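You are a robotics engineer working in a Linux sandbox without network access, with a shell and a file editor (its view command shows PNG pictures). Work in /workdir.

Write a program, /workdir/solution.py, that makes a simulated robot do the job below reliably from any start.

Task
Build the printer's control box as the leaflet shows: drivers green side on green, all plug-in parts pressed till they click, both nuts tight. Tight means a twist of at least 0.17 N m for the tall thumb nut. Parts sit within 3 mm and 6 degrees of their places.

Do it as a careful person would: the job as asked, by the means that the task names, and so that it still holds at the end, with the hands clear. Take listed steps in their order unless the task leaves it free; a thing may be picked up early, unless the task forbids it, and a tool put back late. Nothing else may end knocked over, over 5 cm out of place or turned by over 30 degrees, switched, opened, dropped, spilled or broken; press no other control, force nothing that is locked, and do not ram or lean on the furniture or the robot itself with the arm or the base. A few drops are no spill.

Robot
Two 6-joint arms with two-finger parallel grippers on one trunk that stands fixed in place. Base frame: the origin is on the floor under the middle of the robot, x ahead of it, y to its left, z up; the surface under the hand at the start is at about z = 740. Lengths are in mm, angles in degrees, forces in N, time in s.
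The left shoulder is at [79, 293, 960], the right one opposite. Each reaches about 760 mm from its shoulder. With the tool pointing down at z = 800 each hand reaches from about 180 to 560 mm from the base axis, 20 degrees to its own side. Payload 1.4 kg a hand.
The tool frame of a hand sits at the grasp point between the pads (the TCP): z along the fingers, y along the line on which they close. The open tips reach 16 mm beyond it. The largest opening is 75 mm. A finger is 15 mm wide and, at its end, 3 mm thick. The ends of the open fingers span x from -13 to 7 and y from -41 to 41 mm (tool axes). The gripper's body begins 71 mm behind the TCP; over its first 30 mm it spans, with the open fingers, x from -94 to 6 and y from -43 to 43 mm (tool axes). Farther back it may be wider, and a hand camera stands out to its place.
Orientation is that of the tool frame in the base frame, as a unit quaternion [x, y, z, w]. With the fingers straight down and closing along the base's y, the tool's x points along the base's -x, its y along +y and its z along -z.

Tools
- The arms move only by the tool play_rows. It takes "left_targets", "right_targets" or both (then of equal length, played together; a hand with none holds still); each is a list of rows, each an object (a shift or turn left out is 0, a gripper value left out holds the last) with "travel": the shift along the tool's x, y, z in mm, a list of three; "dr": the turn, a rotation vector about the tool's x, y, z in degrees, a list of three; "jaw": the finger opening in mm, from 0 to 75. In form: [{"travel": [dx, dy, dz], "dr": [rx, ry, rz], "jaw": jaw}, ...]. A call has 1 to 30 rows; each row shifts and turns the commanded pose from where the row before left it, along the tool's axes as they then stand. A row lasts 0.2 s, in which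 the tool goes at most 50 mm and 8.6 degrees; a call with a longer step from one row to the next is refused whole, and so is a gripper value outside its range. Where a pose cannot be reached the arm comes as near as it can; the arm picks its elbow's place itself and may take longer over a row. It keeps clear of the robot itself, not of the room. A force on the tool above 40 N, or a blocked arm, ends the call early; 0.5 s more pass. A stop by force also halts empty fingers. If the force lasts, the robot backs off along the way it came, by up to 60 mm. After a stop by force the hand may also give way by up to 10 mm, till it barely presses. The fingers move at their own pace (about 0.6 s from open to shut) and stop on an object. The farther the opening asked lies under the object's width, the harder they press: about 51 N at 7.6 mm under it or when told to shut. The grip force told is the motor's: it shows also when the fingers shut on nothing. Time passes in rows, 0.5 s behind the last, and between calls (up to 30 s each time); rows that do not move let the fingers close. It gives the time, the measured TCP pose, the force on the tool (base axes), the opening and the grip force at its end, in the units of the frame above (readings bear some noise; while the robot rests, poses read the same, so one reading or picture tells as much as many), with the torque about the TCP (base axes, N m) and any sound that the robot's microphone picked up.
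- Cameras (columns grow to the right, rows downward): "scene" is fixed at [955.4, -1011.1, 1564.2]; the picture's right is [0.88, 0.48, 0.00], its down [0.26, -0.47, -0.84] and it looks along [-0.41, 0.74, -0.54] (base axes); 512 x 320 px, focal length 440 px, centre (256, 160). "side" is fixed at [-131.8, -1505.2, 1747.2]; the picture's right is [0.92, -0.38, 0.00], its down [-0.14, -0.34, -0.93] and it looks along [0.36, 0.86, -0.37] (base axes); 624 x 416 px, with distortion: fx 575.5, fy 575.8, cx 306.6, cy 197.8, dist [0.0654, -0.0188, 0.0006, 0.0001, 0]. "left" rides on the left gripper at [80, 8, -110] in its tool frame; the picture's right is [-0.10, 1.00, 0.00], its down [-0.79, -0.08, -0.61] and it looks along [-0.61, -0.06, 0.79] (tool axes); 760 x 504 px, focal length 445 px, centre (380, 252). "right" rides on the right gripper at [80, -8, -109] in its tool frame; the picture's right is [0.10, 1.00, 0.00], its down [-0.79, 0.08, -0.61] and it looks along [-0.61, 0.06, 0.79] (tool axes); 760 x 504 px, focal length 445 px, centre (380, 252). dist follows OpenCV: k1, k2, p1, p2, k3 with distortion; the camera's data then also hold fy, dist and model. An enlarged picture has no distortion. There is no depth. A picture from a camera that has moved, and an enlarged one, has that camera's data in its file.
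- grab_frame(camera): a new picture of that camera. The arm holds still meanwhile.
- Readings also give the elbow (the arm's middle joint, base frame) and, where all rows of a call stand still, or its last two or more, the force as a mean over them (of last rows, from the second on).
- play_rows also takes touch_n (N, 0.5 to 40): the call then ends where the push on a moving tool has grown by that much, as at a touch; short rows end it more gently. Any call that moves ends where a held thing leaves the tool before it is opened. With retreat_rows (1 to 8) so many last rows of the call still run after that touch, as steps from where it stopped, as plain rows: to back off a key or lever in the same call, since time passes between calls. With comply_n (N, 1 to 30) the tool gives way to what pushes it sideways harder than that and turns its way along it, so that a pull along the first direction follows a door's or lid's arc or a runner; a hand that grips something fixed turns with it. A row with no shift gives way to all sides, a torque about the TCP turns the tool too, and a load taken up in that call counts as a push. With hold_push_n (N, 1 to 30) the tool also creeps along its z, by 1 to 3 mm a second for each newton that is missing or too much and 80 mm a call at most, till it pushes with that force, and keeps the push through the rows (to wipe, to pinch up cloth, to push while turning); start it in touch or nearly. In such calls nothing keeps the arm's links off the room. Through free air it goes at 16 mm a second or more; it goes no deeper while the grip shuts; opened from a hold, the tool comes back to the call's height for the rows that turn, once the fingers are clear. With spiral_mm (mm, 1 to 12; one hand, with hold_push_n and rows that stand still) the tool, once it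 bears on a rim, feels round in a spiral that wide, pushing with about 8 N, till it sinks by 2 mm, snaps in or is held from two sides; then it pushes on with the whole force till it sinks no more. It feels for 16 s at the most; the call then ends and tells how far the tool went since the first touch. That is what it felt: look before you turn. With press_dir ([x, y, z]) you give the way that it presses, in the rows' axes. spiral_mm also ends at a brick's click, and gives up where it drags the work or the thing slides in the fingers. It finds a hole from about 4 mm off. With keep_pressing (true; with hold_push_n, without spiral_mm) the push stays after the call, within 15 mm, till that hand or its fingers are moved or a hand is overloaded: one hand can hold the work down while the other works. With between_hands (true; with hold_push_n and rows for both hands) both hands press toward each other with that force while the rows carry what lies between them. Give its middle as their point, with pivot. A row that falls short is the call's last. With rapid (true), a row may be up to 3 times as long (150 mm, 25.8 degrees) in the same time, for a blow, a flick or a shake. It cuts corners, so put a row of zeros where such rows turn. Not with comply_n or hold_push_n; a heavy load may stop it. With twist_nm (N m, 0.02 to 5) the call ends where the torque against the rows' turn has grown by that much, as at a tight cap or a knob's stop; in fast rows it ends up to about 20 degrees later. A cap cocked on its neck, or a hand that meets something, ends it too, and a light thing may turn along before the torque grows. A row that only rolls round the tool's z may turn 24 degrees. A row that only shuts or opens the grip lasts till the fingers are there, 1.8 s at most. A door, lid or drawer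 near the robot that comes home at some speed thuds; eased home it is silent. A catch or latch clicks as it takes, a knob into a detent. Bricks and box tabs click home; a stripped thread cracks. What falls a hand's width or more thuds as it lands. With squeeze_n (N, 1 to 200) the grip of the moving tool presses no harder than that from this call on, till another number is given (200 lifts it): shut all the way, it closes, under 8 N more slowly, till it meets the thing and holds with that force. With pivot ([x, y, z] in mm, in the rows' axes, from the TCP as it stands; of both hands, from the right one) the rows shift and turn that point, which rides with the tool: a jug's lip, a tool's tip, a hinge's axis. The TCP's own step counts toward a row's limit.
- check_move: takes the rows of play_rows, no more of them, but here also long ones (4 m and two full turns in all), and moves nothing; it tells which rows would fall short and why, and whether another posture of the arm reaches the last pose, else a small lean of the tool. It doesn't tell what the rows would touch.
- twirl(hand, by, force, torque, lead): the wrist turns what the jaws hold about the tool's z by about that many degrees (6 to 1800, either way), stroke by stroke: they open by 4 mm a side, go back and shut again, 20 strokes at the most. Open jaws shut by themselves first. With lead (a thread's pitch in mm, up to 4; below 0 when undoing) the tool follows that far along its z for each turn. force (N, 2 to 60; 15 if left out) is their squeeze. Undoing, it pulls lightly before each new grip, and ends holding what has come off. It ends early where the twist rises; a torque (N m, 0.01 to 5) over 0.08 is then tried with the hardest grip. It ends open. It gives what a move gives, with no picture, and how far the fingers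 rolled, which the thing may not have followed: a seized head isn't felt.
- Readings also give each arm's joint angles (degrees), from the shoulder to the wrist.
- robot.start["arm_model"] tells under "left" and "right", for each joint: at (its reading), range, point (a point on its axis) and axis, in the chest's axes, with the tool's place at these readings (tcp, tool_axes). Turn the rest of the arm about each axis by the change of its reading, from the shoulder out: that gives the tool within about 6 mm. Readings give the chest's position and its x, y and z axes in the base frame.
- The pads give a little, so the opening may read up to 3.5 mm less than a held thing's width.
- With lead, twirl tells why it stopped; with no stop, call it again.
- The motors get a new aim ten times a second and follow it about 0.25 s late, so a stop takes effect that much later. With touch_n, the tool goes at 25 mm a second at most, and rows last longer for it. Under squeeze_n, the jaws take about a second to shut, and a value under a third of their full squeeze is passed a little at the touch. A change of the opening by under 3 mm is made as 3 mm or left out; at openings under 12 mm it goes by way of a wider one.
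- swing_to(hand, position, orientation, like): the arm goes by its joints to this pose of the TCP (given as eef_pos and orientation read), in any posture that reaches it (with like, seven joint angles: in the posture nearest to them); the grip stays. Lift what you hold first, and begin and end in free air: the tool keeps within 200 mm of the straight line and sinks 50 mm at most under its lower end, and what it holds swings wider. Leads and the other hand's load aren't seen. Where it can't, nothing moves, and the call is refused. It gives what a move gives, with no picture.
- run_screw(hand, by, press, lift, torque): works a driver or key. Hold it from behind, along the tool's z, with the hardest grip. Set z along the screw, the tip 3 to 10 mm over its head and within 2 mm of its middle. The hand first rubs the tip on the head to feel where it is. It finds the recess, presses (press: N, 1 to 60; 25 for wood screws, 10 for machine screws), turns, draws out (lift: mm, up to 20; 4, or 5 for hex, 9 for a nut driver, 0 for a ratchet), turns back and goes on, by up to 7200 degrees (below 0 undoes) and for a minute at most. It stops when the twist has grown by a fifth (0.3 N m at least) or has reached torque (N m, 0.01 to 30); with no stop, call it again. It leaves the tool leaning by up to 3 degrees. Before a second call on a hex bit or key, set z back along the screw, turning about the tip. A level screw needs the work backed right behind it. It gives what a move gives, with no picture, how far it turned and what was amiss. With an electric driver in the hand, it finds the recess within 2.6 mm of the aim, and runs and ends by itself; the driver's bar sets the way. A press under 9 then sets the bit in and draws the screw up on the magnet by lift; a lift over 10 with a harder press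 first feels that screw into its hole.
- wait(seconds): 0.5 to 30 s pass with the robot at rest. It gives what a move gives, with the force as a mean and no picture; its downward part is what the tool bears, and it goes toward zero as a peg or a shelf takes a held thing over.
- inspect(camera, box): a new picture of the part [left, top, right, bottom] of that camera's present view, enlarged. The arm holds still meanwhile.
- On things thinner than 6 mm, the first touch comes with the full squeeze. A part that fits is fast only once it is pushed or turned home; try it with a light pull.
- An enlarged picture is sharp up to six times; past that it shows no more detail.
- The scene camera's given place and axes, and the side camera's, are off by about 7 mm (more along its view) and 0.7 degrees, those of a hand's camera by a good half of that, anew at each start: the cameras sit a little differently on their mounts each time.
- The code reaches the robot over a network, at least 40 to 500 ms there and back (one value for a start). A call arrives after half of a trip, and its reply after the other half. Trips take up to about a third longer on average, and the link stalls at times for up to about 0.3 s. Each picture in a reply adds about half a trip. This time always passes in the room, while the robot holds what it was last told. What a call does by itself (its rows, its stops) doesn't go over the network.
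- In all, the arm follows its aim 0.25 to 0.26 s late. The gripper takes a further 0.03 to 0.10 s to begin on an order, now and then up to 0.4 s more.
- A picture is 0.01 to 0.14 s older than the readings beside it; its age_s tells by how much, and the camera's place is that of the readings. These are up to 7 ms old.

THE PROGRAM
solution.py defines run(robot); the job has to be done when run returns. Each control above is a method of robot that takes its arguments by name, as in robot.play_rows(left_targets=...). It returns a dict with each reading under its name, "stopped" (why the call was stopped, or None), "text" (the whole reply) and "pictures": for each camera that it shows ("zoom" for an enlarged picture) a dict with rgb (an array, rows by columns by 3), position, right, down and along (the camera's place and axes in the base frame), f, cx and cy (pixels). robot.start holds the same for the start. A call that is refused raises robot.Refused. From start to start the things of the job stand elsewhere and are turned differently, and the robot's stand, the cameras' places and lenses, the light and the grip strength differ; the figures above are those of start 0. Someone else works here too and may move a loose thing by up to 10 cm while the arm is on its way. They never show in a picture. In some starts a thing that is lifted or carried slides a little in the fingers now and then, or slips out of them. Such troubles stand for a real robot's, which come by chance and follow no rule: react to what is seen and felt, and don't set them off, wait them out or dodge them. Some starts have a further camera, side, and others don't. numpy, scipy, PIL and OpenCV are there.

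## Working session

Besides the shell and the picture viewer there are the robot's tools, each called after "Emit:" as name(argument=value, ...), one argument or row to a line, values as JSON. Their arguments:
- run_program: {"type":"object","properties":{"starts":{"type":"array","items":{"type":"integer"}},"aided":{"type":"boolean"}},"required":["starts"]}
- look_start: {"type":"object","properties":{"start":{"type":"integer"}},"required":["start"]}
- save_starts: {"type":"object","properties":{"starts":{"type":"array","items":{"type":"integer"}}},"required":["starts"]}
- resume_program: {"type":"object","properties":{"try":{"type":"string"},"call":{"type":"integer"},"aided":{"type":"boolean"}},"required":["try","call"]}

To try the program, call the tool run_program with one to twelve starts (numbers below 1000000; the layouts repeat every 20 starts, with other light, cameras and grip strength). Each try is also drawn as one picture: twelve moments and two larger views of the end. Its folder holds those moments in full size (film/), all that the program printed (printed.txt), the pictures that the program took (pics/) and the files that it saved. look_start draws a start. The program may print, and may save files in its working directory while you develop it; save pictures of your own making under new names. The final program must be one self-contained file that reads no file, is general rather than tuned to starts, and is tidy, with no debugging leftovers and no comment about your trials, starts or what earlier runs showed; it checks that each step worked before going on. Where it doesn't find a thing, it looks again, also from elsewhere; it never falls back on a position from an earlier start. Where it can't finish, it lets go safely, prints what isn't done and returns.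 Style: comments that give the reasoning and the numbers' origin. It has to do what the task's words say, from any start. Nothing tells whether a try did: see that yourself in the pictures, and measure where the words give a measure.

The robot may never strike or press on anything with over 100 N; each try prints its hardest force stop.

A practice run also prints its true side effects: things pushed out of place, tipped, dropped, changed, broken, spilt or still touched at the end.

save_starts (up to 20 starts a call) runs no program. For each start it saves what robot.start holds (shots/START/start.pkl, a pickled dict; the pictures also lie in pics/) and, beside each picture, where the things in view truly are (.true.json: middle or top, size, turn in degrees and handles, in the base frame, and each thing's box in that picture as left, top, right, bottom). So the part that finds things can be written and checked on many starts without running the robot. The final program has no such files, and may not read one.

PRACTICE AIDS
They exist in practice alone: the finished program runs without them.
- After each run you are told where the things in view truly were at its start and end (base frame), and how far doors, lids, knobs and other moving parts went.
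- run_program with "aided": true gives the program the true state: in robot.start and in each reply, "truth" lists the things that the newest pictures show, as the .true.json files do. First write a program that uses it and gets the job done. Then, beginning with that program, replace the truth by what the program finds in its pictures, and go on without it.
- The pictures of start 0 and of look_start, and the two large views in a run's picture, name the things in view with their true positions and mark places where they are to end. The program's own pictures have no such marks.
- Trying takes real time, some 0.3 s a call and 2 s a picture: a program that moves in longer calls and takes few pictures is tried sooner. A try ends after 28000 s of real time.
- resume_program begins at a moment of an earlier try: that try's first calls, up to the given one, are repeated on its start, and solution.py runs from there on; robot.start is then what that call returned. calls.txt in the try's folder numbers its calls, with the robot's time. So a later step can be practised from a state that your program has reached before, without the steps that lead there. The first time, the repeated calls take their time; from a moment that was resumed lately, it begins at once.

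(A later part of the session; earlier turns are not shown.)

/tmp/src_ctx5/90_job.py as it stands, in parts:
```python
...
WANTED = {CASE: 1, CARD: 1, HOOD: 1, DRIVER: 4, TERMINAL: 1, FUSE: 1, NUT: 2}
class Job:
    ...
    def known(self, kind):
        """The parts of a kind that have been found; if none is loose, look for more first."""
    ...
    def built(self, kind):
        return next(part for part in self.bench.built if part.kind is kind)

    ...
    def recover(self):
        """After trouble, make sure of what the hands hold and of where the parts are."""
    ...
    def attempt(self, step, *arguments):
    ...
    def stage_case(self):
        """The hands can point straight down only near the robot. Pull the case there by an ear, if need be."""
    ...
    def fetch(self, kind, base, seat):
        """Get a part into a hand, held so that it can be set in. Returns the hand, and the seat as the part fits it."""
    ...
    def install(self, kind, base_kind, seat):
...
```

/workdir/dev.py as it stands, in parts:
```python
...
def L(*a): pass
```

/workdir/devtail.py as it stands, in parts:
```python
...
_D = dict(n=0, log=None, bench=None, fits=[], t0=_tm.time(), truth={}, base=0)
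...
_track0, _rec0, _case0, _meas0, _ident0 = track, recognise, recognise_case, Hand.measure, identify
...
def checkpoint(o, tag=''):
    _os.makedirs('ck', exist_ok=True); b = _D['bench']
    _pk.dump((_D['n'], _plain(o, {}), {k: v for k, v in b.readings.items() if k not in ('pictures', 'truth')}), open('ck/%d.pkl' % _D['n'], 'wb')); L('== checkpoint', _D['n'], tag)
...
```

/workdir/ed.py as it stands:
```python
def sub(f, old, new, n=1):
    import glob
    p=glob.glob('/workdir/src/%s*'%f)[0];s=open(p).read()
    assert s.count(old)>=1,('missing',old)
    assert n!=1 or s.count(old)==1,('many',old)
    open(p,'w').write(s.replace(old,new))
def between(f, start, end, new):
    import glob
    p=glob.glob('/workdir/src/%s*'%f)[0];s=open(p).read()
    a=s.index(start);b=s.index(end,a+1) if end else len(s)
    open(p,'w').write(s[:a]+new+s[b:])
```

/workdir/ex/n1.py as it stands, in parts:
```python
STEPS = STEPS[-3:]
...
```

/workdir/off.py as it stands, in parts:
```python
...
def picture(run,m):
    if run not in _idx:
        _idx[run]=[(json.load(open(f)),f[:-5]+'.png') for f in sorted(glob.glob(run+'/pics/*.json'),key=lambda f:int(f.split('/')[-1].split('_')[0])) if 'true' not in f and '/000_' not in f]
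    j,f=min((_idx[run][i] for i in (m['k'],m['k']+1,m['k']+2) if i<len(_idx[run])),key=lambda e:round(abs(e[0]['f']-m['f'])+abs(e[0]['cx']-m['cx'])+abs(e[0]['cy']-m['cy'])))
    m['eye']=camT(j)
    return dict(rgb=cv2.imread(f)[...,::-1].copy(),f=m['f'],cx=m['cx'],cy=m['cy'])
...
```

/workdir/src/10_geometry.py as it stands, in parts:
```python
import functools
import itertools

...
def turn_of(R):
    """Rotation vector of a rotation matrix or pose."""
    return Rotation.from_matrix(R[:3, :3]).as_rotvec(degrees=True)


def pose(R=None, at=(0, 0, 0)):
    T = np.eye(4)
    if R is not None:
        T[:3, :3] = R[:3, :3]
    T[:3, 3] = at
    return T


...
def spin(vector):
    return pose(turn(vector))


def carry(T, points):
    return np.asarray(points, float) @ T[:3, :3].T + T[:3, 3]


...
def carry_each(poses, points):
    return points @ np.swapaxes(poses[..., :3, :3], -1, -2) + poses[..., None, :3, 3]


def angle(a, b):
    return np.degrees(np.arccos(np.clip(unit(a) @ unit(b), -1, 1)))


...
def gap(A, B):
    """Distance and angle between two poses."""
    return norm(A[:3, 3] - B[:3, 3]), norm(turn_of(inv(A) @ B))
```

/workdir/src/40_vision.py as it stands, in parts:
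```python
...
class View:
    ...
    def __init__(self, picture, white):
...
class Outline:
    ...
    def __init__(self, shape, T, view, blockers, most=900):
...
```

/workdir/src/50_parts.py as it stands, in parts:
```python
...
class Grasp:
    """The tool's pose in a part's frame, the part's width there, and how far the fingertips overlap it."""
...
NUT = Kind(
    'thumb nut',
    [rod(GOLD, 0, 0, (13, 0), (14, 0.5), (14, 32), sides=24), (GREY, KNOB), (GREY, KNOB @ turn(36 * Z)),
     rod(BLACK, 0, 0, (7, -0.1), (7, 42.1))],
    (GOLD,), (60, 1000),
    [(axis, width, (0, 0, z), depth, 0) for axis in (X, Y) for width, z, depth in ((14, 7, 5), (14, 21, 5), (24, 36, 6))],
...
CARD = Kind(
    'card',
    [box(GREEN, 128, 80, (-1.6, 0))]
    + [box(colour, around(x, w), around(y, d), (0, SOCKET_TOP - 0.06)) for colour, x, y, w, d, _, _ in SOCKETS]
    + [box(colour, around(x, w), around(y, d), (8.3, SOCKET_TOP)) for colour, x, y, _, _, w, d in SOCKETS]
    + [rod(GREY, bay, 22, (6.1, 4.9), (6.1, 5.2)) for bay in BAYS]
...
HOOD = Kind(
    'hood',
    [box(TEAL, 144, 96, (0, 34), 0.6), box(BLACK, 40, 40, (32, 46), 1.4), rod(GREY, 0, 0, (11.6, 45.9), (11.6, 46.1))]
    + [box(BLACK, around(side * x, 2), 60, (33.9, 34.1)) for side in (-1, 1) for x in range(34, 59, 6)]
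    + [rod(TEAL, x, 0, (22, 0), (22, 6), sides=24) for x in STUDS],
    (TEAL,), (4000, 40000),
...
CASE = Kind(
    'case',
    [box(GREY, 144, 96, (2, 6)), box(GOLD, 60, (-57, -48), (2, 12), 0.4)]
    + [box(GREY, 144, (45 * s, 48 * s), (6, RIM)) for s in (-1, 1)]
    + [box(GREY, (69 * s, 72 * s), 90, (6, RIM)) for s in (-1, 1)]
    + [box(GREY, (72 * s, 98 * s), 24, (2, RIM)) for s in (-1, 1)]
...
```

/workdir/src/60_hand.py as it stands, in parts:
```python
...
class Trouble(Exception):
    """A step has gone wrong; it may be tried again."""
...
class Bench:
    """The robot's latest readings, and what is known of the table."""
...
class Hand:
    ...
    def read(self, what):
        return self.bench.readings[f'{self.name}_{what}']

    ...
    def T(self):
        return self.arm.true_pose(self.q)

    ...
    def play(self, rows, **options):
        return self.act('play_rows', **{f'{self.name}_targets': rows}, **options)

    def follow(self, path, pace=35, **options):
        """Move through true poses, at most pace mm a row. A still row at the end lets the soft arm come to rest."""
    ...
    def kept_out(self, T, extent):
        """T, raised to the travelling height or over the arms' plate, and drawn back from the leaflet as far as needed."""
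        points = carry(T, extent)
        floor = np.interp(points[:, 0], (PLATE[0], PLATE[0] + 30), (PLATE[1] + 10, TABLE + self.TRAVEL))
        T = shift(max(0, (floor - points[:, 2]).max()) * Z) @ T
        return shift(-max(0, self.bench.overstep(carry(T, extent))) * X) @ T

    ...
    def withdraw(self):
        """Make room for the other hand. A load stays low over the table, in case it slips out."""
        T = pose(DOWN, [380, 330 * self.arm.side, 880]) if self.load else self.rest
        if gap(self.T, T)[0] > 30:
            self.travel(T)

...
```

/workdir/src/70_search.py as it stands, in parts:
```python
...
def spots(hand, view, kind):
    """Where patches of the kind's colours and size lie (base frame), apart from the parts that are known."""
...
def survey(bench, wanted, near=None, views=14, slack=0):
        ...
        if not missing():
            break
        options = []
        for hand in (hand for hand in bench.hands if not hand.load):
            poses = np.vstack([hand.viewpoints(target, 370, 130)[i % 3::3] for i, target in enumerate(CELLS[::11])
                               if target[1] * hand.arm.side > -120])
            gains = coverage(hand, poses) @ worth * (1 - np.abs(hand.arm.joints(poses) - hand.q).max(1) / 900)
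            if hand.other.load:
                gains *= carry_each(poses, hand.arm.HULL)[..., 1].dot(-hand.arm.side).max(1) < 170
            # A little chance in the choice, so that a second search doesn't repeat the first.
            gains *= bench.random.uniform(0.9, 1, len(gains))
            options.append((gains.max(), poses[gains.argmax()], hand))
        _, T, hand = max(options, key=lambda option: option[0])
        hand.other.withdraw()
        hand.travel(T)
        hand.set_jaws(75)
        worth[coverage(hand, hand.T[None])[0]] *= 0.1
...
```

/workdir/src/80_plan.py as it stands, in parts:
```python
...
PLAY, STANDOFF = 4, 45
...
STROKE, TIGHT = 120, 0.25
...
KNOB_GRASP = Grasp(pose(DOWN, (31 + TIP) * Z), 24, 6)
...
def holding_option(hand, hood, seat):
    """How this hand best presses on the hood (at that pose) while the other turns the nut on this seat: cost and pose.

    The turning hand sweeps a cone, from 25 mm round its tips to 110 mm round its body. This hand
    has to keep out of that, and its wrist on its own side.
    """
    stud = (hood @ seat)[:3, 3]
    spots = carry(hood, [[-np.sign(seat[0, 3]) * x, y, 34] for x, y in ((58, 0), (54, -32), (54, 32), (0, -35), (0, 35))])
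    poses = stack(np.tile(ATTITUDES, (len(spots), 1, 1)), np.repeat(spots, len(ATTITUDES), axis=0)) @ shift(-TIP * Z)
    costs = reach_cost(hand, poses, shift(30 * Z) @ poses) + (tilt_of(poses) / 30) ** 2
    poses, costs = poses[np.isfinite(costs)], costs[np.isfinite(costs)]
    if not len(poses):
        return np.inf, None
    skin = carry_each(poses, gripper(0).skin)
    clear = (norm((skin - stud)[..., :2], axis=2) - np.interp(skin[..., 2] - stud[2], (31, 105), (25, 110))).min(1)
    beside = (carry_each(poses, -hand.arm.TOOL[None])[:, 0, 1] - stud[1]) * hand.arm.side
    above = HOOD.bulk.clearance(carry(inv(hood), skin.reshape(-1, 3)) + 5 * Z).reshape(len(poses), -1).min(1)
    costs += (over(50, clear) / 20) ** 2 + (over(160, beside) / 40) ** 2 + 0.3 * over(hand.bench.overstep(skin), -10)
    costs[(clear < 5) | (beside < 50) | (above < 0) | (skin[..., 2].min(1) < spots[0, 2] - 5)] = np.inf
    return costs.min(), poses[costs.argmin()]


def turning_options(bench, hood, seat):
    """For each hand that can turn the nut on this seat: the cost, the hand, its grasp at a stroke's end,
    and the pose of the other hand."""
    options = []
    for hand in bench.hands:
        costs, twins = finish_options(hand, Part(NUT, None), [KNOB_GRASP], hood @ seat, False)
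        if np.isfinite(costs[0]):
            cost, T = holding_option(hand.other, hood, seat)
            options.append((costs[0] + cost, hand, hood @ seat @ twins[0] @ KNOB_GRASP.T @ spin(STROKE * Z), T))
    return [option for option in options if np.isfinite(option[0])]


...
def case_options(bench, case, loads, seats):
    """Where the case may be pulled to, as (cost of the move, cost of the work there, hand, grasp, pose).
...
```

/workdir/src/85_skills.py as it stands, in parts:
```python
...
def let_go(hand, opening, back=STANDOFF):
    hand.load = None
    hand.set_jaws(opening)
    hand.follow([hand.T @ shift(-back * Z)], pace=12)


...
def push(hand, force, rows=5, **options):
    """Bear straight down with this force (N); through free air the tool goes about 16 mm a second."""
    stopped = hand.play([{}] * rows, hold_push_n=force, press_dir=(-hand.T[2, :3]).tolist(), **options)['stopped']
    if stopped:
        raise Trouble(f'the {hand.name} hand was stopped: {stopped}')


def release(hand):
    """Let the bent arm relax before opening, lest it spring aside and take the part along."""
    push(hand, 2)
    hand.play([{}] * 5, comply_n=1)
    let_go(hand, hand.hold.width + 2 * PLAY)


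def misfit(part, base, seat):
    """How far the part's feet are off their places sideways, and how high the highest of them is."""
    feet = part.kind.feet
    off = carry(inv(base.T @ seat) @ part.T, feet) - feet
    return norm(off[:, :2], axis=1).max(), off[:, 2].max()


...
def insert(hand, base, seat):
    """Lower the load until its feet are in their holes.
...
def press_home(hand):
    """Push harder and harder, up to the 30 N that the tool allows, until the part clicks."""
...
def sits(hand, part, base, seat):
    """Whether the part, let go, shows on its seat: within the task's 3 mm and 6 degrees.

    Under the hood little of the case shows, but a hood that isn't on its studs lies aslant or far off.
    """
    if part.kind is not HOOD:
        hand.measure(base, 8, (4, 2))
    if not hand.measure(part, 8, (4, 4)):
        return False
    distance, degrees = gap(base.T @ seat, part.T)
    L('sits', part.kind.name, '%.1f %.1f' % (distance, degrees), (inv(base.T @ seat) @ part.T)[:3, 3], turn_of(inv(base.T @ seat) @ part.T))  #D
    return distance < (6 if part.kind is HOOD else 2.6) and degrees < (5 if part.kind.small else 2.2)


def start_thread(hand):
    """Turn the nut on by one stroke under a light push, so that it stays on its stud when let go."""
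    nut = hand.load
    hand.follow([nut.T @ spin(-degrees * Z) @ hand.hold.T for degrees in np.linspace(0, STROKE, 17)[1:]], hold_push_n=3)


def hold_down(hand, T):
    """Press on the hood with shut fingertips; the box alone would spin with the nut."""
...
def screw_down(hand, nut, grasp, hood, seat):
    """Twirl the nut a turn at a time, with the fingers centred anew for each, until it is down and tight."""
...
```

```bash
cd /workdir; cat src/90_job.py; cat devtail.py; for f in j1 r n1; do echo "--- $f"; cat ex/$f.py; done
```

```text
# ---------------------------------------------------------------------------
# The job
# ---------------------------------------------------------------------------

WANTED = {CASE: 1, CARD: 1, HOOD: 1, DRIVER: 4, TERMINAL: 1, FUSE: 1, NUT: 2}


class Job:
    TRIES = 14

    def __init__(self, robot):
        self.bench, self.done = Bench(robot), 0

    def known(self, kind):
        """The parts of a kind that have been found; if none is loose, look for more first."""
        bench = self.bench
        if all(part in bench.built for part in bench.parts if part.kind is kind):
            survey(bench, {kind: sum(part.kind is kind for part in bench.parts) + 1})
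        parts = [part for part in bench.parts if part.kind is kind and part not in bench.built]
        if not parts:
            raise Trouble(f'no {kind.name} is to be found')
        return parts

    def built(self, kind):
        return next(part for part in self.bench.built if part.kind is kind)

    def find_again(self, part):
        """Search for a lost part, first near where it was. The box is told by its uppermost large part."""
        bench = self.bench
        if part in bench.built:
            part.lost = False
            part = [other for other in bench.built if not other.kind.small][-1]
            part.lost = True
        count = sum(other.kind is part.kind and not other.lost for other in bench.parts)
        if survey(bench, {part.kind: count + 1}, near=part.middle):
            raise Trouble(f'the {part.kind.name} is not to be found again')
        found = bench.parts.pop()
        twin = min(part.kind.twins, key=lambda twin: gap(found.T @ twin, part.T)[1])
        if max(gap(found.T @ twin, part.T)) > 20:
            part.failed = []
        bench.move(part, found.T @ twin)
        part.lost, part.votes = False, found.votes

    def put_aside(self, hand):
        """Set the load down on the freest ground that this hand reaches, and let go."""
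        bench, part = self.bench, hand.load
        places = CELLS[(CELLS[:, 0] > 370) & (CELLS[:, 0] < bench.ground[:, 0].max() - 60) & (np.abs(CELLS[:, 1]) < 330)]
        taken = np.vstack([carry(other.T, other.kind.bulk.points) for other in bench.parts if other is not part])
        free = np.minimum(norm(places[:, None, :2] - taken[:, :2], axis=2).min(1), part.kind.shape.radius + 60)
        turns = ATTITUDES[tilt_of(ATTITUDES) < 25]
        poses = stack(np.tile(turns, (len(places), 1, 1)), np.repeat(places + 40 * Z, len(turns), axis=0))
        tipped = tilt_of(poses @ inv(hand.hold.T) @ flip(X)) * (not part.kind.small)
        T = poses[(reach_cost(hand, poses) + tilt_of(poses) / 5 + tipped - np.repeat(free, len(turns))).argmin()]
        hand.other.withdraw()
        hand.travel(shift((TABLE + 35 - carry(T, hand.extent)[:, 2].min()) * Z) @ T)
        push(hand, 3, rows=25)
        part.lost = True
        release(hand)

    def recover(self):
        """After trouble, make sure of what the hands hold and of where the parts are."""
        for hand in self.bench.hands:
            if hand.load and hand.opening < 0.8:
                hand.load.lost, hand.load = True, None
            if hand.load:
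                lift(hand)
                try:
                    check_load(hand)
                except Trouble:
                    self.put_aside(hand)
        for part in [part for part in self.bench.parts if part.lost]:
            if part.lost:
                self.find_again(part)

    def attempt(self, step, *arguments):
        for tries in range(self.TRIES):
            try:
                if tries or any(part.lost for part in self.bench.parts):
                    self.recover()
                return step(*arguments)
            except Trouble as trouble:
                print(f'Trouble: {trouble}')
                L('TROUBLE', trouble)  #D
        raise Trouble(f'gave up after {self.TRIES} tries')

    def stage_case(self):
        """The hands can point straight down only near the robot. Pull the case there by an ear, if need be."""
        bench = self.bench
        bench.built = bench.built or self.known(CASE)
        case, loads = self.built(CASE), [(self.known(CARD)[0], CARD_SEAT), (self.known(HOOD)[0], HOOD_SEAT)]
        for moves in range(3):
            options = case_options(bench, case, loads)
            move, work, hand, i, goal = min(options, key=lambda option: option[0] * (1 + 2 * moves) + option[1])
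            L('stage', options[0][1], move, work, hand and hand.name, goal[:3, 3], heading(goal[:3, 0]))  #D
            if hand is None:
                return
            hand.other.withdraw()
            take(hand, case, Grasp(pick_options(hand, case)[1][i], CASE.grasps[i].width))
            start, held = case.T, inv(case.T) @ hand.T
            goal = shift((start - goal)[2, 3] * Z) @ goal
            n = int(max(gap(start, goal)[0] / 12, gap(start, goal)[1] / 4)) + 1
            way = [blend(start, goal, (k + 1) / n) for k in range(n)]
            try:
                hand.follow([T @ held for T in way], pace=20)
                hand.settle(goal @ held, 4, tries=1)
                hand.play([{}] * 5, comply_n=1)
            finally:
                # Whatever lay close to the way may have been pushed along.
                for part in bench.parts:
                    part.lost |= min(CASE.bulk.clearance(carry(inv(T), part.corners)).min() for T in way) < 15
                case.lost = True
                let_go(hand, 50)
            self.recover()

    def rehearse(self, hand, base, T):
        """A large part will hide the case. So measure that now, with the empty hand just over pose T."""
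        hand.other.withdraw()
        hand.travel(shift(40 * Z) @ T)
        hand.set_jaws(75)
        inner = self.bench.built[1:2]
        if not all(hand.measure(part, 14, (8, 3)) for part in inner or [base]):
            base.lost = True
            raise Trouble(f'the {base.kind.name} is not where it was')
        hand.measure(base, 3, (2, 1))

    def pick_best(self, kind, base, seat):
        """Pick the part, hand and grasp that lead to the seat most easily."""
        bench, options = self.bench, []
        for part in self.known(kind):
            to_go = costs_to_go(bench, part, base.T @ seat)
            for hand in bench.hands:
                costs, poses = pick_options(hand, part)
                i = (costs + to_go[hand]).argmin()
                options.append((costs[i] + to_go[hand][i], hand, part, Grasp(poses[i], kind.grasps[i].width)))
        cost, hand, part, grasp = min(options, key=lambda option: option[0])
        if not np.isfinite(cost):
            part.lost = True
            raise Trouble(f'no way shows to take the {kind.name}')
        L('pick', kind.name, '%.1f' % cost, hand.name, part.middle, desc(grasp))  #D
        if not kind.small:
            twin = finish_options(hand, part, [grasp], base.T @ seat)[1][0]
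            self.rehearse(hand, base, base.T @ seat @ twin @ grasp.T)
        pick(hand, part, grasp)
        return hand

    def fetch(self, kind, base, seat):
        """Get a part into a hand, held so that it can be set in. Returns the hand, and the seat as the part fits it."""
        bench = self.bench
        hand = next((hand for hand in bench.hands if hand.load), None) or self.pick_best(kind, base, seat)
        part = hand.load
        for _ in range(5):
            costs, twins = finish_options(hand, part, [hand.hold], base.T @ seat)
            onward = np.full(1, np.inf)
            if kind.small:
                onward = pass_costs([hand.hold], kind.grasps)[0] + costs_to_go(bench, part, base.T @ seat)[hand.other]
                onward += [6 * sum(map(grasp.likeness, part.failed)) for grasp in kind.grasps]
            L('holding', desc(hand.hold), 'finish %.1f onward %.1f' % (costs[0], onward.min()))  #D
            if np.isfinite(costs[0]) and costs[0] <= onward.min():
                return hand, seat @ twins[0]
            poses, options = meeting_poses(hand), [(np.inf, None, None)]
            for i in np.argsort(onward)[:min(16, np.isfinite(onward).sum())]:
                cost, T = meeting(hand, poses, inv(hand.hold.T) @ kind.grasps[i].T)
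                options.append((onward[i] + cost, kind.grasps[i], T))
            cost, grasp, T = min(options, key=lambda option: option[0])
            if grasp is None:
                break
            L('pass %.1f' % cost, desc(grasp), T[:3, 3], T[:3, 2] * 100)  #D
            hand_over(hand, grasp, T)
            hand = hand.other
        self.put_aside(hand)
        raise Trouble(f'the {kind.name} could not be turned in the hands')

    def install(self, kind, base_kind, seat):
        bench, base = self.bench, self.built(base_kind)
        hand, seat = self.fetch(kind, base, seat)
        checkpoint(self, 'holding ' + kind.name)  #D
        part, bench.heard = hand.load, ''
        insert(hand, base, seat)
        checkpoint(self, 'inserted ' + kind.name)  #D
        if kind is NUT:
            screw_on(hand)
        elif kind.small:
            press_home(hand)
        release(hand)
        if not sits(hand, part, base, seat) and not kind.small:
            part.lost = True
            raise Trouble(f'the {kind.name} does not sit in its place')
        part.T = base.T @ seat
        bench.built.append(part)

    def build(self):
        if not self.bench.built:  #D
            self.attempt(calibrate_on_card, self.bench)
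            self.attempt(survey, self.bench, WANTED)
            checkpoint(self, 'surveyed')  #D
            self.attempt(self.stage_case)
            checkpoint(self, 'staged')  #D
        for step in STEPS[self.done:]:
            self.attempt(self.install, *step)
            self.done += 1
            checkpoint(self, 'done %d' % self.done)  #D


# ======================= development harness (never part of the final program) =======================
import pickle as _pk, time as _tm, os as _os, sys as _sys, traceback as _tb
np.set_printoptions(precision=1, suppress=True, linewidth=200)
_D = dict(n=0, log=None, bench=None, fits=[], t0=_tm.time(), truth={}, base=0)
def L(*a):
    if _D['log'] is None: _D['log'] = open('log.txt', 'w')
    b = _D['bench']
    print('%4d %6.0f' % (_D['n'], b.readings.get('time_s', 0) if b else 0), *a, file=_D['log'], flush=True)
KINDS = {k.name: k for k in (DRIVER, TERMINAL, FUSE, NUT, CARD, HOOD, CASE)}
_TN = {'motor driver': 'motor driver', 'terminal block': 'terminal block', 'fuse': 'flat fuse', 'thumb nut': 'tall thumb nut', 'card': 'controller card', 'hood': 'fan hood', 'case': 'controller case'}
_call0 = Bench.call
def _call(self, control, **a):
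    _D['bench'] = self; _D['n'] += 1
    r = _call0(self, control, **a)
    if r.get('truth') and control in ('grab_frame', 'inspect'): _D['truth'] = r['truth']
    if control in ('grab_frame', 'inspect'): _D['k'] = _D.get('k', -1) + 1
    else:
        ex = [l for l in r['text'].split('\n') if l and not l.startswith(('time_s', 'left_', 'right_', 'chest', 'left joints', 'right joints', 'truth', 'head pan'))]
        h = a.get('hand') or ('left' if 'left_targets' in a else 'right')
        rows = a.get(h + '_targets', [])
        L('   .', control if control != 'play_rows' else '', h[0], len(rows), 'd', np.sum([x.get('travel', [0, 0, 0]) for x in rows] + [[0, 0, 0]], 0), [x['jaw'] for x in rows if 'jaw' in x] or '',
          {k: v for k, v in a.items() if 'targets' not in k and k != 'hand'} or '', 'at', np.array(r[h + '_eef_pos']), 'F', np.array(r[h + '_contact_force']), 'w', r[h + '_grip_width'], r['stopped'] or '', ' | '.join(ex)[:300])
    return r
Bench.call = _call
_view0 = View.__init__
def _view(self, picture, white):
    _view0(self, picture, white); self.n = _D['n']; self.rgb = picture['rgb']; self.meta = dict(n=_D['n'], k=_D['k'], f=picture['f'], cx=picture['cx'], cy=picture['cy'], white=white)
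View.__init__ = _view
def _sname(sh):
    for k in KINDS.values():
        if k.shape is sh: return k.name
    return ('fingers', round(2 * (np.abs(sh.corners[:, 1]).min() + .2)))
def _draw(tag, shape, F, view, blockers):
    im = view.rgb.copy()
    o = Outline(shape, F.T, view, blockers, 3000)
    for u in view.pixel(carry(F.T, o.points)): cv2.circle(im, (int((u[0] - .5) * 16), int((u[1] - .5) * 16)), 18, (255, 0, 255), -1, cv2.LINE_AA, 4)
    cv2.putText(im, '%d %s q%.2f a%.2f n%d' % (view.n, tag, F.quality, F.agreement, F.count), (5, 24), 0, .8, (255, 255, 0), 2, cv2.LINE_AA)
    _os.makedirs('fits', exist_ok=True); cv2.imwrite('fits/%04d_%s.jpg' % (view.n, tag.replace(' ', '_')), im[..., ::-1], [1, 85])
def _terr(kind, T):
    ts = [t for t in _D['truth'] if t['name'] == _TN[kind.name]]
    if not ts: return ''
    m = carry(T, kind.shape.middle); t = min(ts, key=lambda t: norm(m - t['centre']))
    return 'vs truth %s yaw %.0f/%.0f tilt %.0f/%.0f' % (m - t['centre'], heading(T[:3, 0]), t['yaw'], angle(T[:3, 2], Z), t['tilt'])
def _keep(fn, rec):
    with open('fits.pkl', 'ab') as f: _pk.dump((fn, rec), f)
_track0, _rec0, _case0, _meas0, _ident0 = track, recognise, recognise_case, Hand.measure, identify
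def track(shape, T, views, blockers, reach, doubt):
    F = _track0(shape, T, views, blockers, reach, doubt); _D['F'] = F
    _keep('track', dict(shape=_sname(shape), T=T, views=[v.meta for v in views], blockers=[(_sname(s), P) for s, P in blockers], reach=reach, doubt=doubt, out=F.T, q=F.quality, a=F.agreement))
    _draw(str(_sname(shape)), shape, F, views[0], blockers); return F
def recognise(kind, view, place, up, blockers):
    F = _rec0(kind, view, place, up, blockers); _D['F'] = F
    _keep('recognise', dict(shape=kind.name, views=[view.meta], place=place, up=up, blockers=[(_sname(s), P) for s, P in blockers], out=F.T, q=F.quality, a=F.agreement))
    _draw('new ' + kind.name, kind.shape, F, view, blockers); return F
def recognise_case(view, back, blockers):
    F = _case0(view, back, blockers); _D['F'] = F
    _keep('case', dict(shape='case', views=[view.meta], back=back, blockers=[(_sname(s), P) for s, P in blockers], out=F.T, q=F.quality, a=F.agreement))
    _draw('new case', CASE.shape, F, view, blockers); return F
def _meas(self, part, *a, **k):
    T0 = part.T; ok = _meas0(self, part, *a, **k); F = _D['F']; P = self.eye @ F.T; m = part.kind.shape.middle
    L('measure', self.name[0], part.kind.name, 'OK' if ok else 'BAD', 'q%.2f a%.2f n%d' % (F.quality, F.agreement, F.count), 'moved(tool)', self.T[:3, :3].T @ (carry(P, m) - carry(T0, m)), self.T[:3, :3].T @ turn_of(P @ inv(T0)), _terr(part.kind, P), 'v%.2f' % part.votes if part.kind.handed else '')
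    return ok
Hand.measure = _meas
def identify(hand, kind, place, *a, **k):
    p = _ident0(hand, kind, place, *a, **k); F = _D['F']; P = hand.eye @ F.T
    L('identify', hand.name[0], kind.name, 'OK' if p[0] else 'BAD', place, 'q%.2f a%.2f n%d' % (F.quality, F.agreement, F.count), 'low %.0f' % (carry(P, kind.bulk.corners)[:, 2].min() - TABLE), _terr(kind, P)); return p
_cal0 = calibrate
def calibrate(s):
    r = _cal0(s); L('calibrate', r, [(a.offsets, a.foot_shift) for a in dict.fromkeys(a for a, _, _ in s)]); return r
class _P(_pk.Pickler):
    def persistent_id(self, o):
        if isinstance(o, Kind): return ('kind', o.name)
        if o is _D['robot']: return ('robot', 0)
        if isinstance(o, type) and o.__name__ in ('Bench', 'Hand', 'Arm', 'Part', 'Grasp', 'Job'): return ('cls', o.__name__)
def _plain(o, memo):
    if id(o) in memo: return ('ref', memo[id(o)])
    if isinstance(o, Kind): return ('kind', o.name)
    if o is _D['robot']: return ('robot',)
    if type(o).__name__ in ('Bench', 'Hand', 'Arm', 'Part', 'Grasp', 'Job'):
        memo[id(o)] = k = len(memo); return ('obj', k, type(o).__name__, {a: _plain(v, memo) for a, v in o.__dict__.items() if a != 'readings'})
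    if isinstance(o, (list, tuple)): return ('list', isinstance(o, tuple), [_plain(v, memo) for v in o])
    if isinstance(o, dict): return ('dict', [(_plain(k, memo), _plain(v, memo)) for k, v in o.items()])
    return ('val', o)
def _rich(p, memo):
    t = p[0]
    if t == 'ref': return memo[p[1]]
    if t == 'kind': return KINDS[p[1]]
    if t == 'robot': return _D['robot']
    if t == 'obj':
        memo[p[1]] = o = object.__new__(globals()[p[2]])
        for a, v in p[3].items(): o.__dict__[a] = _rich(v, memo)
        return o
    if t == 'list': return (tuple if p[1] else list)(_rich(v, memo) for v in p[2])
    if t == 'dict': return {_rich(k, memo): _rich(v, memo) for k, v in p[1]}
    return p[1]
def checkpoint(o, tag=''):
    _os.makedirs('ck', exist_ok=True); b = _D['bench']
    _pk.dump((_D['n'], _plain(o, {}), {k: v for k, v in b.readings.items() if k not in ('pictures', 'truth')}), open('ck/%d.pkl' % _D['n'], 'wb')); L('== checkpoint', _D['n'], tag)
def restore(path):
    n, p, r = _pk.load(open(path, 'rb')); o = _rich(p, {}); b = o if isinstance(o, Bench) else o.bench
    b.readings = dict(r); b.readings.update(_D['robot'].start if _D['robot'] else {}); _D['n'] = n; _D['bench'] = b; return o
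_print0 = print
def desc(g): return 'w%.0f pad%s a%+.0f'%(g.width,carry(g.T,[1,0,12]),angle(g.T[:3,2],-Z)*np.sign(g.T[2,0]+1e-6))
def off(hand, base, seat):
    D = inv(base.T @ seat) @ hand.load.T; return 'off %s %s' % (D[:3, 3], turn_of(D))
def peek(cam, at, half=60, tag='peek'):
    """a zoom of the scene camera, for the record only"""
    p = _D['robot'].start['pictures'].get(cam) or _D.get('scene'); d = np.array(at) - p['position']
    u = np.array([d @ p['right'], d @ p['down']]) / (d @ p['along']) * p['f'] + [p['cx'], p['cy']]
    _D['bench'].call('inspect', camera=cam, box=[float(v) for v in (u[0] - half, u[1] - half * .625, u[0] + half, u[1] + half * .625)])
def tru(name):
    return [(t['centre'], t['yaw'], t['tilt']) for t in _D['bench'].readings.get('truth', []) if name in t['name']]
--- j1
def screw_on(hand): raise KeyboardInterrupt
def run(robot):
    _D['robot']=robot
    job=Job(robot)
    try: job.build()
    except KeyboardInterrupt: pass
    except Trouble as t: print('stopped',t)
    print('done',job.done,_D['n'],job.bench.readings['time_s'],round(_tm.time()-_D['t0']),round(_tm.process_time()))
--- r
def screw_on(hand): raise KeyboardInterrupt
def run(robot):
    _D['robot']=robot
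    job=restore(CK)
    try: job.build()
    except KeyboardInterrupt: pass
    except Trouble as t: print('stopped',t)
    print('done',job.done,_D['n'],job.bench.readings['time_s'],round(_tm.time()-_D['t0']),round(_tm.process_time()))
--- n1
STEPS = STEPS[-3:]
def screw_on(hand):
    part, bench = hand.load, hand.bench
    base = [p for p in bench.built if p.kind is HOOD][0]
    def state(tag):
        hand.zoom(part.corners, 25)
        L(tag, 'q', hand.q, 'tcp in hood', (inv(base.T) @ hand.T)[:3, 3], 'tilt %.1f' % tilt_of(hand.T), 'Tq', np.array(hand.read('ft_torque')) * 100, tru('nut'), tru('hood')[:1], tru('case'))
    state('begin')
    sign = 1
    hand.play([{'dr': [0, 0, 6]}] * 7, hold_push_n=4)
    state('first')
    for k in range(8):
        r = bench.call('twirl', hand=hand.name, by=720, force=15, torque=0.25, lead=1)
        L(r['text'][-600:].replace('\n', ' | ') if 0 else '')
        state('twirl')
        if r['stopped'] or 'twist' in r['text'].split('truth')[0]: break
    hand.load = None
    hand.follow([hand.T @ shift(-50 * Z)], pace=12)
    part.T = base.T @ min(NUT_SEATS, key=lambda s: gap(base.T @ s, part.T)[0])
    raise Done
class Done(Exception): pass
def run(robot):
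    _D['robot']=robot
    job=Job(robot)
    WANTED.pop(DRIVER); WANTED.pop(FUSE); WANTED.pop(TERMINAL)
    for _ in range(2):
        try: job.build()
        except Done:
            job.done += 1
            n = min((p for p in job.bench.parts if p.kind is NUT and p not in job.bench.built), key=lambda p: norm(p.middle - job.built(HOOD).middle))
            job.bench.built.append(n)
        except Trouble as t: print('stopped',t); break
    print('done',job.done,_D['n'],job.bench.readings['time_s'],round(_tm.time()-_D['t0']),round(_tm.process_time()))
```

```bash
cd /workdir; cp -r src /tmp/src_ctx6; ls runs | tail -20; for r in $(ls -d runs/015*); do echo $r; grep -E 'peck|TROUBLE|sits' $r/log.txt | sed 's/array//g; s/  */ /g' | cut -c1-150 | tail -22; done | head -120
```

```text
008_start17
008_start19
008_start2
009_start0
009_start1
009_start12
009_start5
010_start0
010_start13
011_start13
012_start13
013_start13
014_start0
014_start13
015_start0
016_start0
017_start0
017_start12
017_start5
018_start0
runs/015_start0
 750 1190 peck 1 fuse 0.7 8.3 off [-0.6 0.4 8.3] [-0.8 0. 0.3] votes 0.00
 765 1209 peck 2 fuse 1.0 8.4 off [-0.4 -0.7 8.3] [-1.3 0.4 -0.1] votes 0.00
 781 1229 peck 3 fuse 1.4 8.3 off [-1. -0.9 8.3] [-0.5 -0.1 -0.2] votes 0.00
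 796 1247 peck 4 fuse 0.3 8.3 off [ 0.3 -0. 8.2] [-0.5 0.2 -0.1] votes 0.00
 806 1261 peck 5 fuse 0.5 8.3 off [-0.3 -0.5 8.2] [ 0.6 -0.4 0.2] votes 0.00
 818 1276 peck 6 fuse 0.3 8.2 off [-0.2 -0.1 8.2] [-0.5 0. 0. ] votes 0.00
 829 1291 peck 7 fuse 0.3 8.2 off [0.3 0. 8.2] [-0.5 -0.3 0.4] votes 0.00
 844 1310 peck 8 fuse 1.0 8.2 off [-0.8 -0.5 8.2] [-0.4 0.2 0.2] votes 0.00
 859 1329 peck 9 fuse 0.9 8.2 off [ 0.9 -0.1 8.2] [-0.1 -0.1 0.1] votes 0.00
 860 1333 TROUBLE the fuse does not find its place
 897 1407 TROUBLE the card is not to be found again
 926 1450 peck 0 fuse 1.5 7.5 off [-1.2 -0.8 7.4] [ 0.5 -0.1 0.9] votes 0.00
 936 1464 peck 1 fuse 0.9 7.6 off [ 0.5 -0.6 7.5] [-1.1 -0. 0.1] votes 0.00
 945 1477 peck 2 fuse 0.9 7.6 off [ 0.9 -0.2 7.6] [0.2 0.1 0.1] votes 0.00
 956 1492 peck 3 fuse 1.8 7.6 off [-1.8 -0.4 7.6] [0.5 0.2 0.8] votes 0.00
 965 1504 peck 4 fuse 0.4 7.7 off [-0. 0.3 7.6] [ 0.5 -0.1 0.2] votes 0.00
 980 1523 peck 5 fuse 2.4 6.3 off [0.5 2.4 6.3] [-0.5 -0.3 0.1] votes 0.00
 989 1536 peck 6 fuse 2.4 6.2 off [0.6 2.2 6.2] [-0.1 -0.1 -0.6] votes 0.00
1003 1553 peck 7 fuse 2.5 6.0 off [0.9 2.2 6. ] [ 0.2 -0. -0.7] votes 0.00
1012 1566 peck 8 fuse 2.7 5.5 off [1.3 2.3 5.5] [-0.2 0.3 -1. ] votes 0.00
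1024 1582 peck 9 fuse 2.8 5.7 off [1.3 2.4 5.7] [-0.7 -0.1 -1.2] votes 0.00
1025 1586 TROUBLE the fuse does not find its place
```

```bash
cd /workdir; cat > /tmp/e.py <<'EOF'
from ed import *
sub('10', "import functools\n", "import contextlib\nimport functools\n")
sub('80', "    spots = carry(hood, [[-np", "    places = carry(hood, [[-np")
sub('80', "(len(spots), 1, 1)), np.repeat(spots,", "(len(places), 1, 1)), np.repeat(places,")
sub('80', "< spots[0, 2] - 5", "< places[0, 2] - 5")
sub('80', """    \"\"\"For each hand that can turn the nut on this seat: the cost, the hand, its grasp at a stroke's end,
    and the pose of the other hand.\"\"\"""", """    \"\"\"For each hand that can turn the nut on this seat: the cost, the hand, its pose in the seat's frame
    at a stroke's end, and the pose of the other hand.\"\"\"""")
sub('80', "hand, hood @ seat @ twins[0] @ KNOB_GRASP.T @ spin(STROKE * Z), T))", "hand, twins[0] @ KNOB_GRASP.T @ spin(STROKE * Z), T))")
sub('70', "carry_each(poses, hand.arm.HULL)[..., 1].dot(-hand.arm.side).max(1) < 170", "(-hand.arm.side * carry_each(poses, hand.arm.HULL)[..., 1]).max(1) < 170")

between('85', "def release(hand):", "def misfit", '''def release(hand):
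    """Let the bent arm relax before opening, lest it spring aside and take the part along."""
    opening, hand.load = hand.hold.width + 2 * PLAY, None
    with contextlib.suppress(Trouble):
        push(hand, 2)
        hand.play([{}] * 5, comply_n=1)
    with contextlib.suppress(Trouble):
        let_go(hand, opening)


''')

between('90', "    def __init__(self, robot):", "    def known", '''    def __init__(self, robot):
        self.bench, self.done, self.staged = Bench(robot), 0, None

''')
between('90', "    def stage_case(self):", "            move, work, hand", '''    def stage_case(self):
        """The hands can point straight down only near the robot. Pull the case there by an ear, if need be."""
        bench = self.bench
        bench.built = bench.built or self.known(CASE)
        case, steps = self.built(CASE), STEPS[self.done:]
        loads = [(self.known(kind)[0], seat) for kind, _, seat in steps if not kind.small]
        for moves in range(3):
            options = case_options(bench, case, loads, [seat for kind, _, seat in steps if kind is NUT])
''')
sub('90', """            if hand is None:
                return
""", """            if hand is None:
                break
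""")
sub('90', """                let_go(hand, 50)
            self.recover()
""", """                let_go(hand, 50)
            self.recover()
        self.staged = case.T
""")
between('90', "    def install(self", None, '''    def install(self, kind, base_kind, seat):
        """One step of the leaflet, up to where the part is let go. Returns the part."""
        bench, base = self.bench, self.built(base_kind)
        if not any(hand.load for hand in bench.hands) and max(gap(self.staged, self.built(CASE).T)) > 25:
            self.stage_case()
        hand, seat = self.fetch(kind, base, seat)
        checkpoint(self, 'holding ' + kind.name)  #D
        part, bench.heard = hand.load, ''
        insert(hand, base, seat)
        checkpoint(self, 'inserted ' + kind.name)  #D
        if kind is NUT:
            start_thread(hand)
        elif kind.small:
            press_home(hand)
        release(hand)
        # A click is surer than a picture.
        if not sits(hand, part, base, seat) and kind in (CARD, HOOD, NUT):
            part.lost = True
            raise Trouble(f'the {kind.name} does not sit in its place')
        return part, seat

    def tighten(self, nut, seat):
        """One hand holds the box down while the other turns the nut."""
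        bench, hood = self.bench, self.built(HOOD)
        options = turning_options(bench, hood.T, seat)
        if not options:
            self.stage_case()
            raise Trouble('the hands do not reach the nut')
        _, hand, tool, holder = min(options, key=lambda option: option[0])
        L('tighten', _, hand.name, tool[:3, 0], holder[:3, 3], holder[:3, 2] * 100)  #D
        nut.T = pose(hood.T, nut.T[:3, 3])
        hand.withdraw()
        try:
            hold_down(hand.other, holder)
            screw_down(hand, nut, Grasp(tool, KNOB_GRASP.width, KNOB_GRASP.depth), hood, seat)
        finally:
            for each in (hand, hand.other):
                each.follow([each.kept_out(each.T, each.extent)], pace=12)
                each.withdraw()

    def build(self):
        if not self.bench.built:  #D
            self.prepare()  #D
        for kind, base_kind, seat in STEPS[self.done:]:
            part, seat = self.attempt(self.install, kind, base_kind, seat)
            if kind is NUT:
                checkpoint(self, 'started')  #D
                self.attempt(self.tighten, part, seat @ inv(pose(seat)))
            part.T = self.built(base_kind).T @ seat
            self.bench.built.append(part)
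            self.done += 1
            checkpoint(self, 'done %d' % self.done)  #D

    def prepare(self):
        self.attempt(calibrate_on_card, self.bench)
        self.attempt(survey, self.bench, WANTED)
        checkpoint(self, 'surveyed')  #D
        self.attempt(self.stage_case)
        checkpoint(self, 'staged')  #D
''')
sub('85', """    L('sits', part.kind.name, '%.1f %.1f' % (distance, degrees), (inv(base.T @ seat) @ part.T)[:3, 3], turn_of(inv(base.T @ seat) @ part.T))  #D
""", """    L('sits', part.kind.name, '%.1f %.1f' % (distance, degrees), (inv(base.T @ seat) @ part.T)[:3, 3], turn_of(inv(base.T @ seat) @ part.T))  #D
    if part.kind is NUT:
        # It is only started so far.
        return misfit(part, base, seat)[0] < 3.5 and angle(part.T[:3, 2], base.T[:3, 2]) < 8
""")

import re
s=open('devtail.py').read()
s=s.replace("if k.shape is sh: return k.name","if sh in k.looks: return k.name")
s=s.replace("F = _track0(shape, T, views, blockers, reach, doubt); _D['F'] = F\n","F = _track0(shape, T, views, blockers, reach, doubt)\n    nut = shape in NUT.looks[1:]\n    if nut and F.score <= _D['F'].score: return F\n    _D['F'] = F\n")
open('devtail.py','w').write(s)
EOF
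python /tmp/e.py
cat > ex/j1.py <<'EOF'
def run(robot):
    _D['robot']=robot
    job=Job(robot)
    try: job.build()
    except Trouble as t: print('stopped',t)
    print('done',job.done,_D['n'],job.bench.readings['time_s'],round(_tm.time()-_D['t0']),round(_tm.process_time()))
EOF
sed 's/job=Job(robot)/job=restore(CK)/' ex/j1.py > ex/r.py
(echo "STEPS = STEPS[-3:]; WANTED.pop(DRIVER); WANTED.pop(FUSE); WANTED.pop(TERMINAL)"; cat ex/j1.py) > ex/n1.py
./mk.sh ex/n1.py; cat off.py ev.py dev.py truths.py | head -150
```

```text
"""Offline access to the fits that a run made."""
from dev import *
import json
KINDS = {k.name: k for k in (DRIVER, TERMINAL, FUSE, NUT, CARD, HOOD, CASE)}
def shape_of(n): return KINDS[n].shape if isinstance(n,str) else fingers(n[1])
def records(run):
    run=glob.glob('/workdir/runs/'+run)[0];out=[]
    with open(run+'/fits.pkl','rb') as f:
        while True:
            try: fn,r=pickle.load(f)
            except EOFError: break
            r.update(fn=fn,run=run,n=r['views'][0]['n']);out.append(r)
    return out
_idx={}
def picture(run,m):
    if run not in _idx:
        _idx[run]=[(json.load(open(f)),f[:-5]+'.png') for f in sorted(glob.glob(run+'/pics/*.json'),key=lambda f:int(f.split('/')[-1].split('_')[0])) if 'true' not in f and '/000_' not in f]
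    j,f=min((_idx[run][i] for i in (m['k'],m['k']+1,m['k']+2) if i<len(_idx[run])),key=lambda e:round(abs(e[0]['f']-m['f'])+abs(e[0]['cx']-m['cx'])+abs(e[0]['cy']-m['cy'])))
    m['eye']=camT(j)
    return dict(rgb=cv2.imread(f)[...,::-1].copy(),f=m['f'],cx=m['cx'],cy=m['cy'])
def views(r):
    vs=[]
    for m in r['views']:
        p=picture(r['run'],m);v=View(p,m['white']);v.rgb=p['rgb'];vs.append(v)
    return vs
def blockers(r): return [(shape_of(n),P) for n,P in r['blockers']]
def redo(r):
    vs=views(r);k=KINDS[r['shape']]
    if r['fn']=='track': F=track(k.shape,r['T'],vs,blockers(r),r['reach'],r['doubt'])
    elif r['fn']=='recognise': F=recognise(k,vs[0],r['place'],r['up'],blockers(r))
    else: F=recognise_case(vs[0],r['back'],blockers(r))
    return F,vs
def show(r,F,vs,bl=None):
    im=np.uint8(np.clip(vs[0].levels[0],0,255));o=Outline(KINDS[r['shape']].shape,F.T,vs[0],blockers(r),3000)
    for u in vs[0].pixel(carry(F.T,o.points)): cv2.circle(im,(int((u[0]-.5)*16),int((u[1]-.5)*16)),18,(255,0,255),-1,cv2.LINE_AA,4)
    cv2.putText(im,'%d q%.2f a%.2f'%(r['n'],F.quality,F.agreement),(5,24),0,.8,(255,255,0),2,cv2.LINE_AA);return im
"""ev.py kind runs...: redo the wide fits of a kind and compare tilts with the truth in the log"""
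import sys,re; sys.path.insert(0,'/workdir')
from off import *
kind=sys.argv[1];bad=0;n=0;qs=[]
for run in sys.argv[2:]:
  for d in sorted(glob.glob('runs/'+run)):
    run=d.split('/')[1];log={}
    for l in open(d+'/log.txt'):
        m=re.search(r'^ *(\d+) .*(measure|identify) . %s .*vs truth \[(.*?)\] yaw (\S+)/(\S+) tilt (\d+)/(\d+)'%kind,l)
        if m and norm(np.float64(m[3].split()))<25: log[int(m[1])]=(int(m[6]),int(m[7]))
    for r in records(run):
        if r['shape']==kind and r['n'] in log and (r['fn']=='recognise' or r['doubt'][1]>=8):
            F,vs=redo(r);e=r['views'][0]['eye'];a,t=log[r['n']];new=a+angle((e@F.T)[:3,2],Z)-angle((e@r['out'])[:3,2],Z);n+=1;qs.append((F.quality,F.agreement))
            if max(abs(new-t),abs(a-t))>7: print(run,r['n'],r['fn'],'true %d old %d new %.0f'%(t,a,new),'q %.2f>%.2f a %.2f>%.2f'%(r['q'],F.quality,r['a'],F.agreement),'<<<' if abs(new-t)>7 else '')
            bad+=abs(new-t)>7
print(bad,'bad of',n,np.percentile(qs,[5,50],axis=0))
import pickle, glob, time, sys, os
for _f in sorted(glob.glob('/workdir/src/[1-9]*.py')): exec(compile(open(_f).read(),_f,'exec'))
from lg import load, sheet
np.set_printoptions(precision=2,suppress=True,linewidth=170)
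def camT(p): 
    u,s,vt=np.linalg.svd(np.c_[p['right'],p['down'],p['along']]);return pose(u@vt,p['position'])
def draw(p,items,im=None,col=(255,0,255),k=1):
    im=p['rgb'].copy() if im is None else im
    if k!=1 and im.shape[0]==p['rgb'].shape[0]: im=cv2.resize(im,None,fx=k,fy=k,interpolation=cv2.INTER_CUBIC)
    v=View(p,(1,1,1))
    for shape,T in items:
        o=Outline(shape,T,v,(),most=5000)
        for u in v.pixel(carry(T,o.points)): cv2.circle(im,(int((u[0]*k-.5)*16),int((u[1]*k-.5)*16)),14,col,-1,cv2.LINE_AA,4)
    return im
def pnp(p,obj,pix):
    K=np.array([[p['f'],0,p['cx']],[0,p['f'],p['cy']],[0,0,1]])
    ok,r,t=cv2.solvePnP(np.float64(obj),np.float64(pix),K,None,flags=cv2.SOLVEPNP_SQPNP)
    r,t=cv2.solvePnPRefineLM(np.float64(obj),np.float64(pix),K,None,r,t)
    return pose(cv2.Rodrigues(r)[0],t.ravel())
def rectify(p,T,z,xr,yr,s):
    xs=np.arange(xr[0],xr[1],1/s)+.5/s;ys=np.arange(yr[1],yr[0],-1/s)-.5/s
    G=np.stack([*np.meshgrid(xs,ys),np.full((len(ys),len(xs)),z)],-1)
    v=View(p,(1,1,1));uv=v.pixel(carry(T,G))
    return cv2.remap(p['rgb'],np.float32(uv-.5),None,cv2.INTER_CUBIC)
def grid(im,xr,yr,s,step=10):
    im=im.copy()
    for x in range(int(np.ceil(xr[0]/step)*step),int(xr[1])+1,step):
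        u=int((x-xr[0])*s);cv2.line(im,(u,0),(u,8),(255,255,0));cv2.putText(im,str(x),(u+2,18),0,.35,(255,255,0))
        for y in range(int(np.ceil(yr[0]/step)*step),int(yr[1])+1,step): cv2.circle(im,(u,int((yr[1]-y)*s)),1,(255,255,0),-1)
    for y in range(int(np.ceil(yr[0]/step)*step),int(yr[1])+1,step): cv2.putText(im,str(y),(2,int((yr[1]-y)*s)+4),0,.35,(255,255,0))
    return im
def save(im,f='v/a.png'): cv2.imwrite(f,im[...,::-1])
def L(*a): pass
import json,glob,numpy as np
def truth(s):
    out=[]
    for f in sorted(glob.glob(f'/workdir/shots/{s}/pics/*.true.json')):
        for t in json.load(open(f))['things']:
            if not any(o['name']==t['name'] and o['centre']==t['centre'] for o in out): out.append(t)
    return out
```

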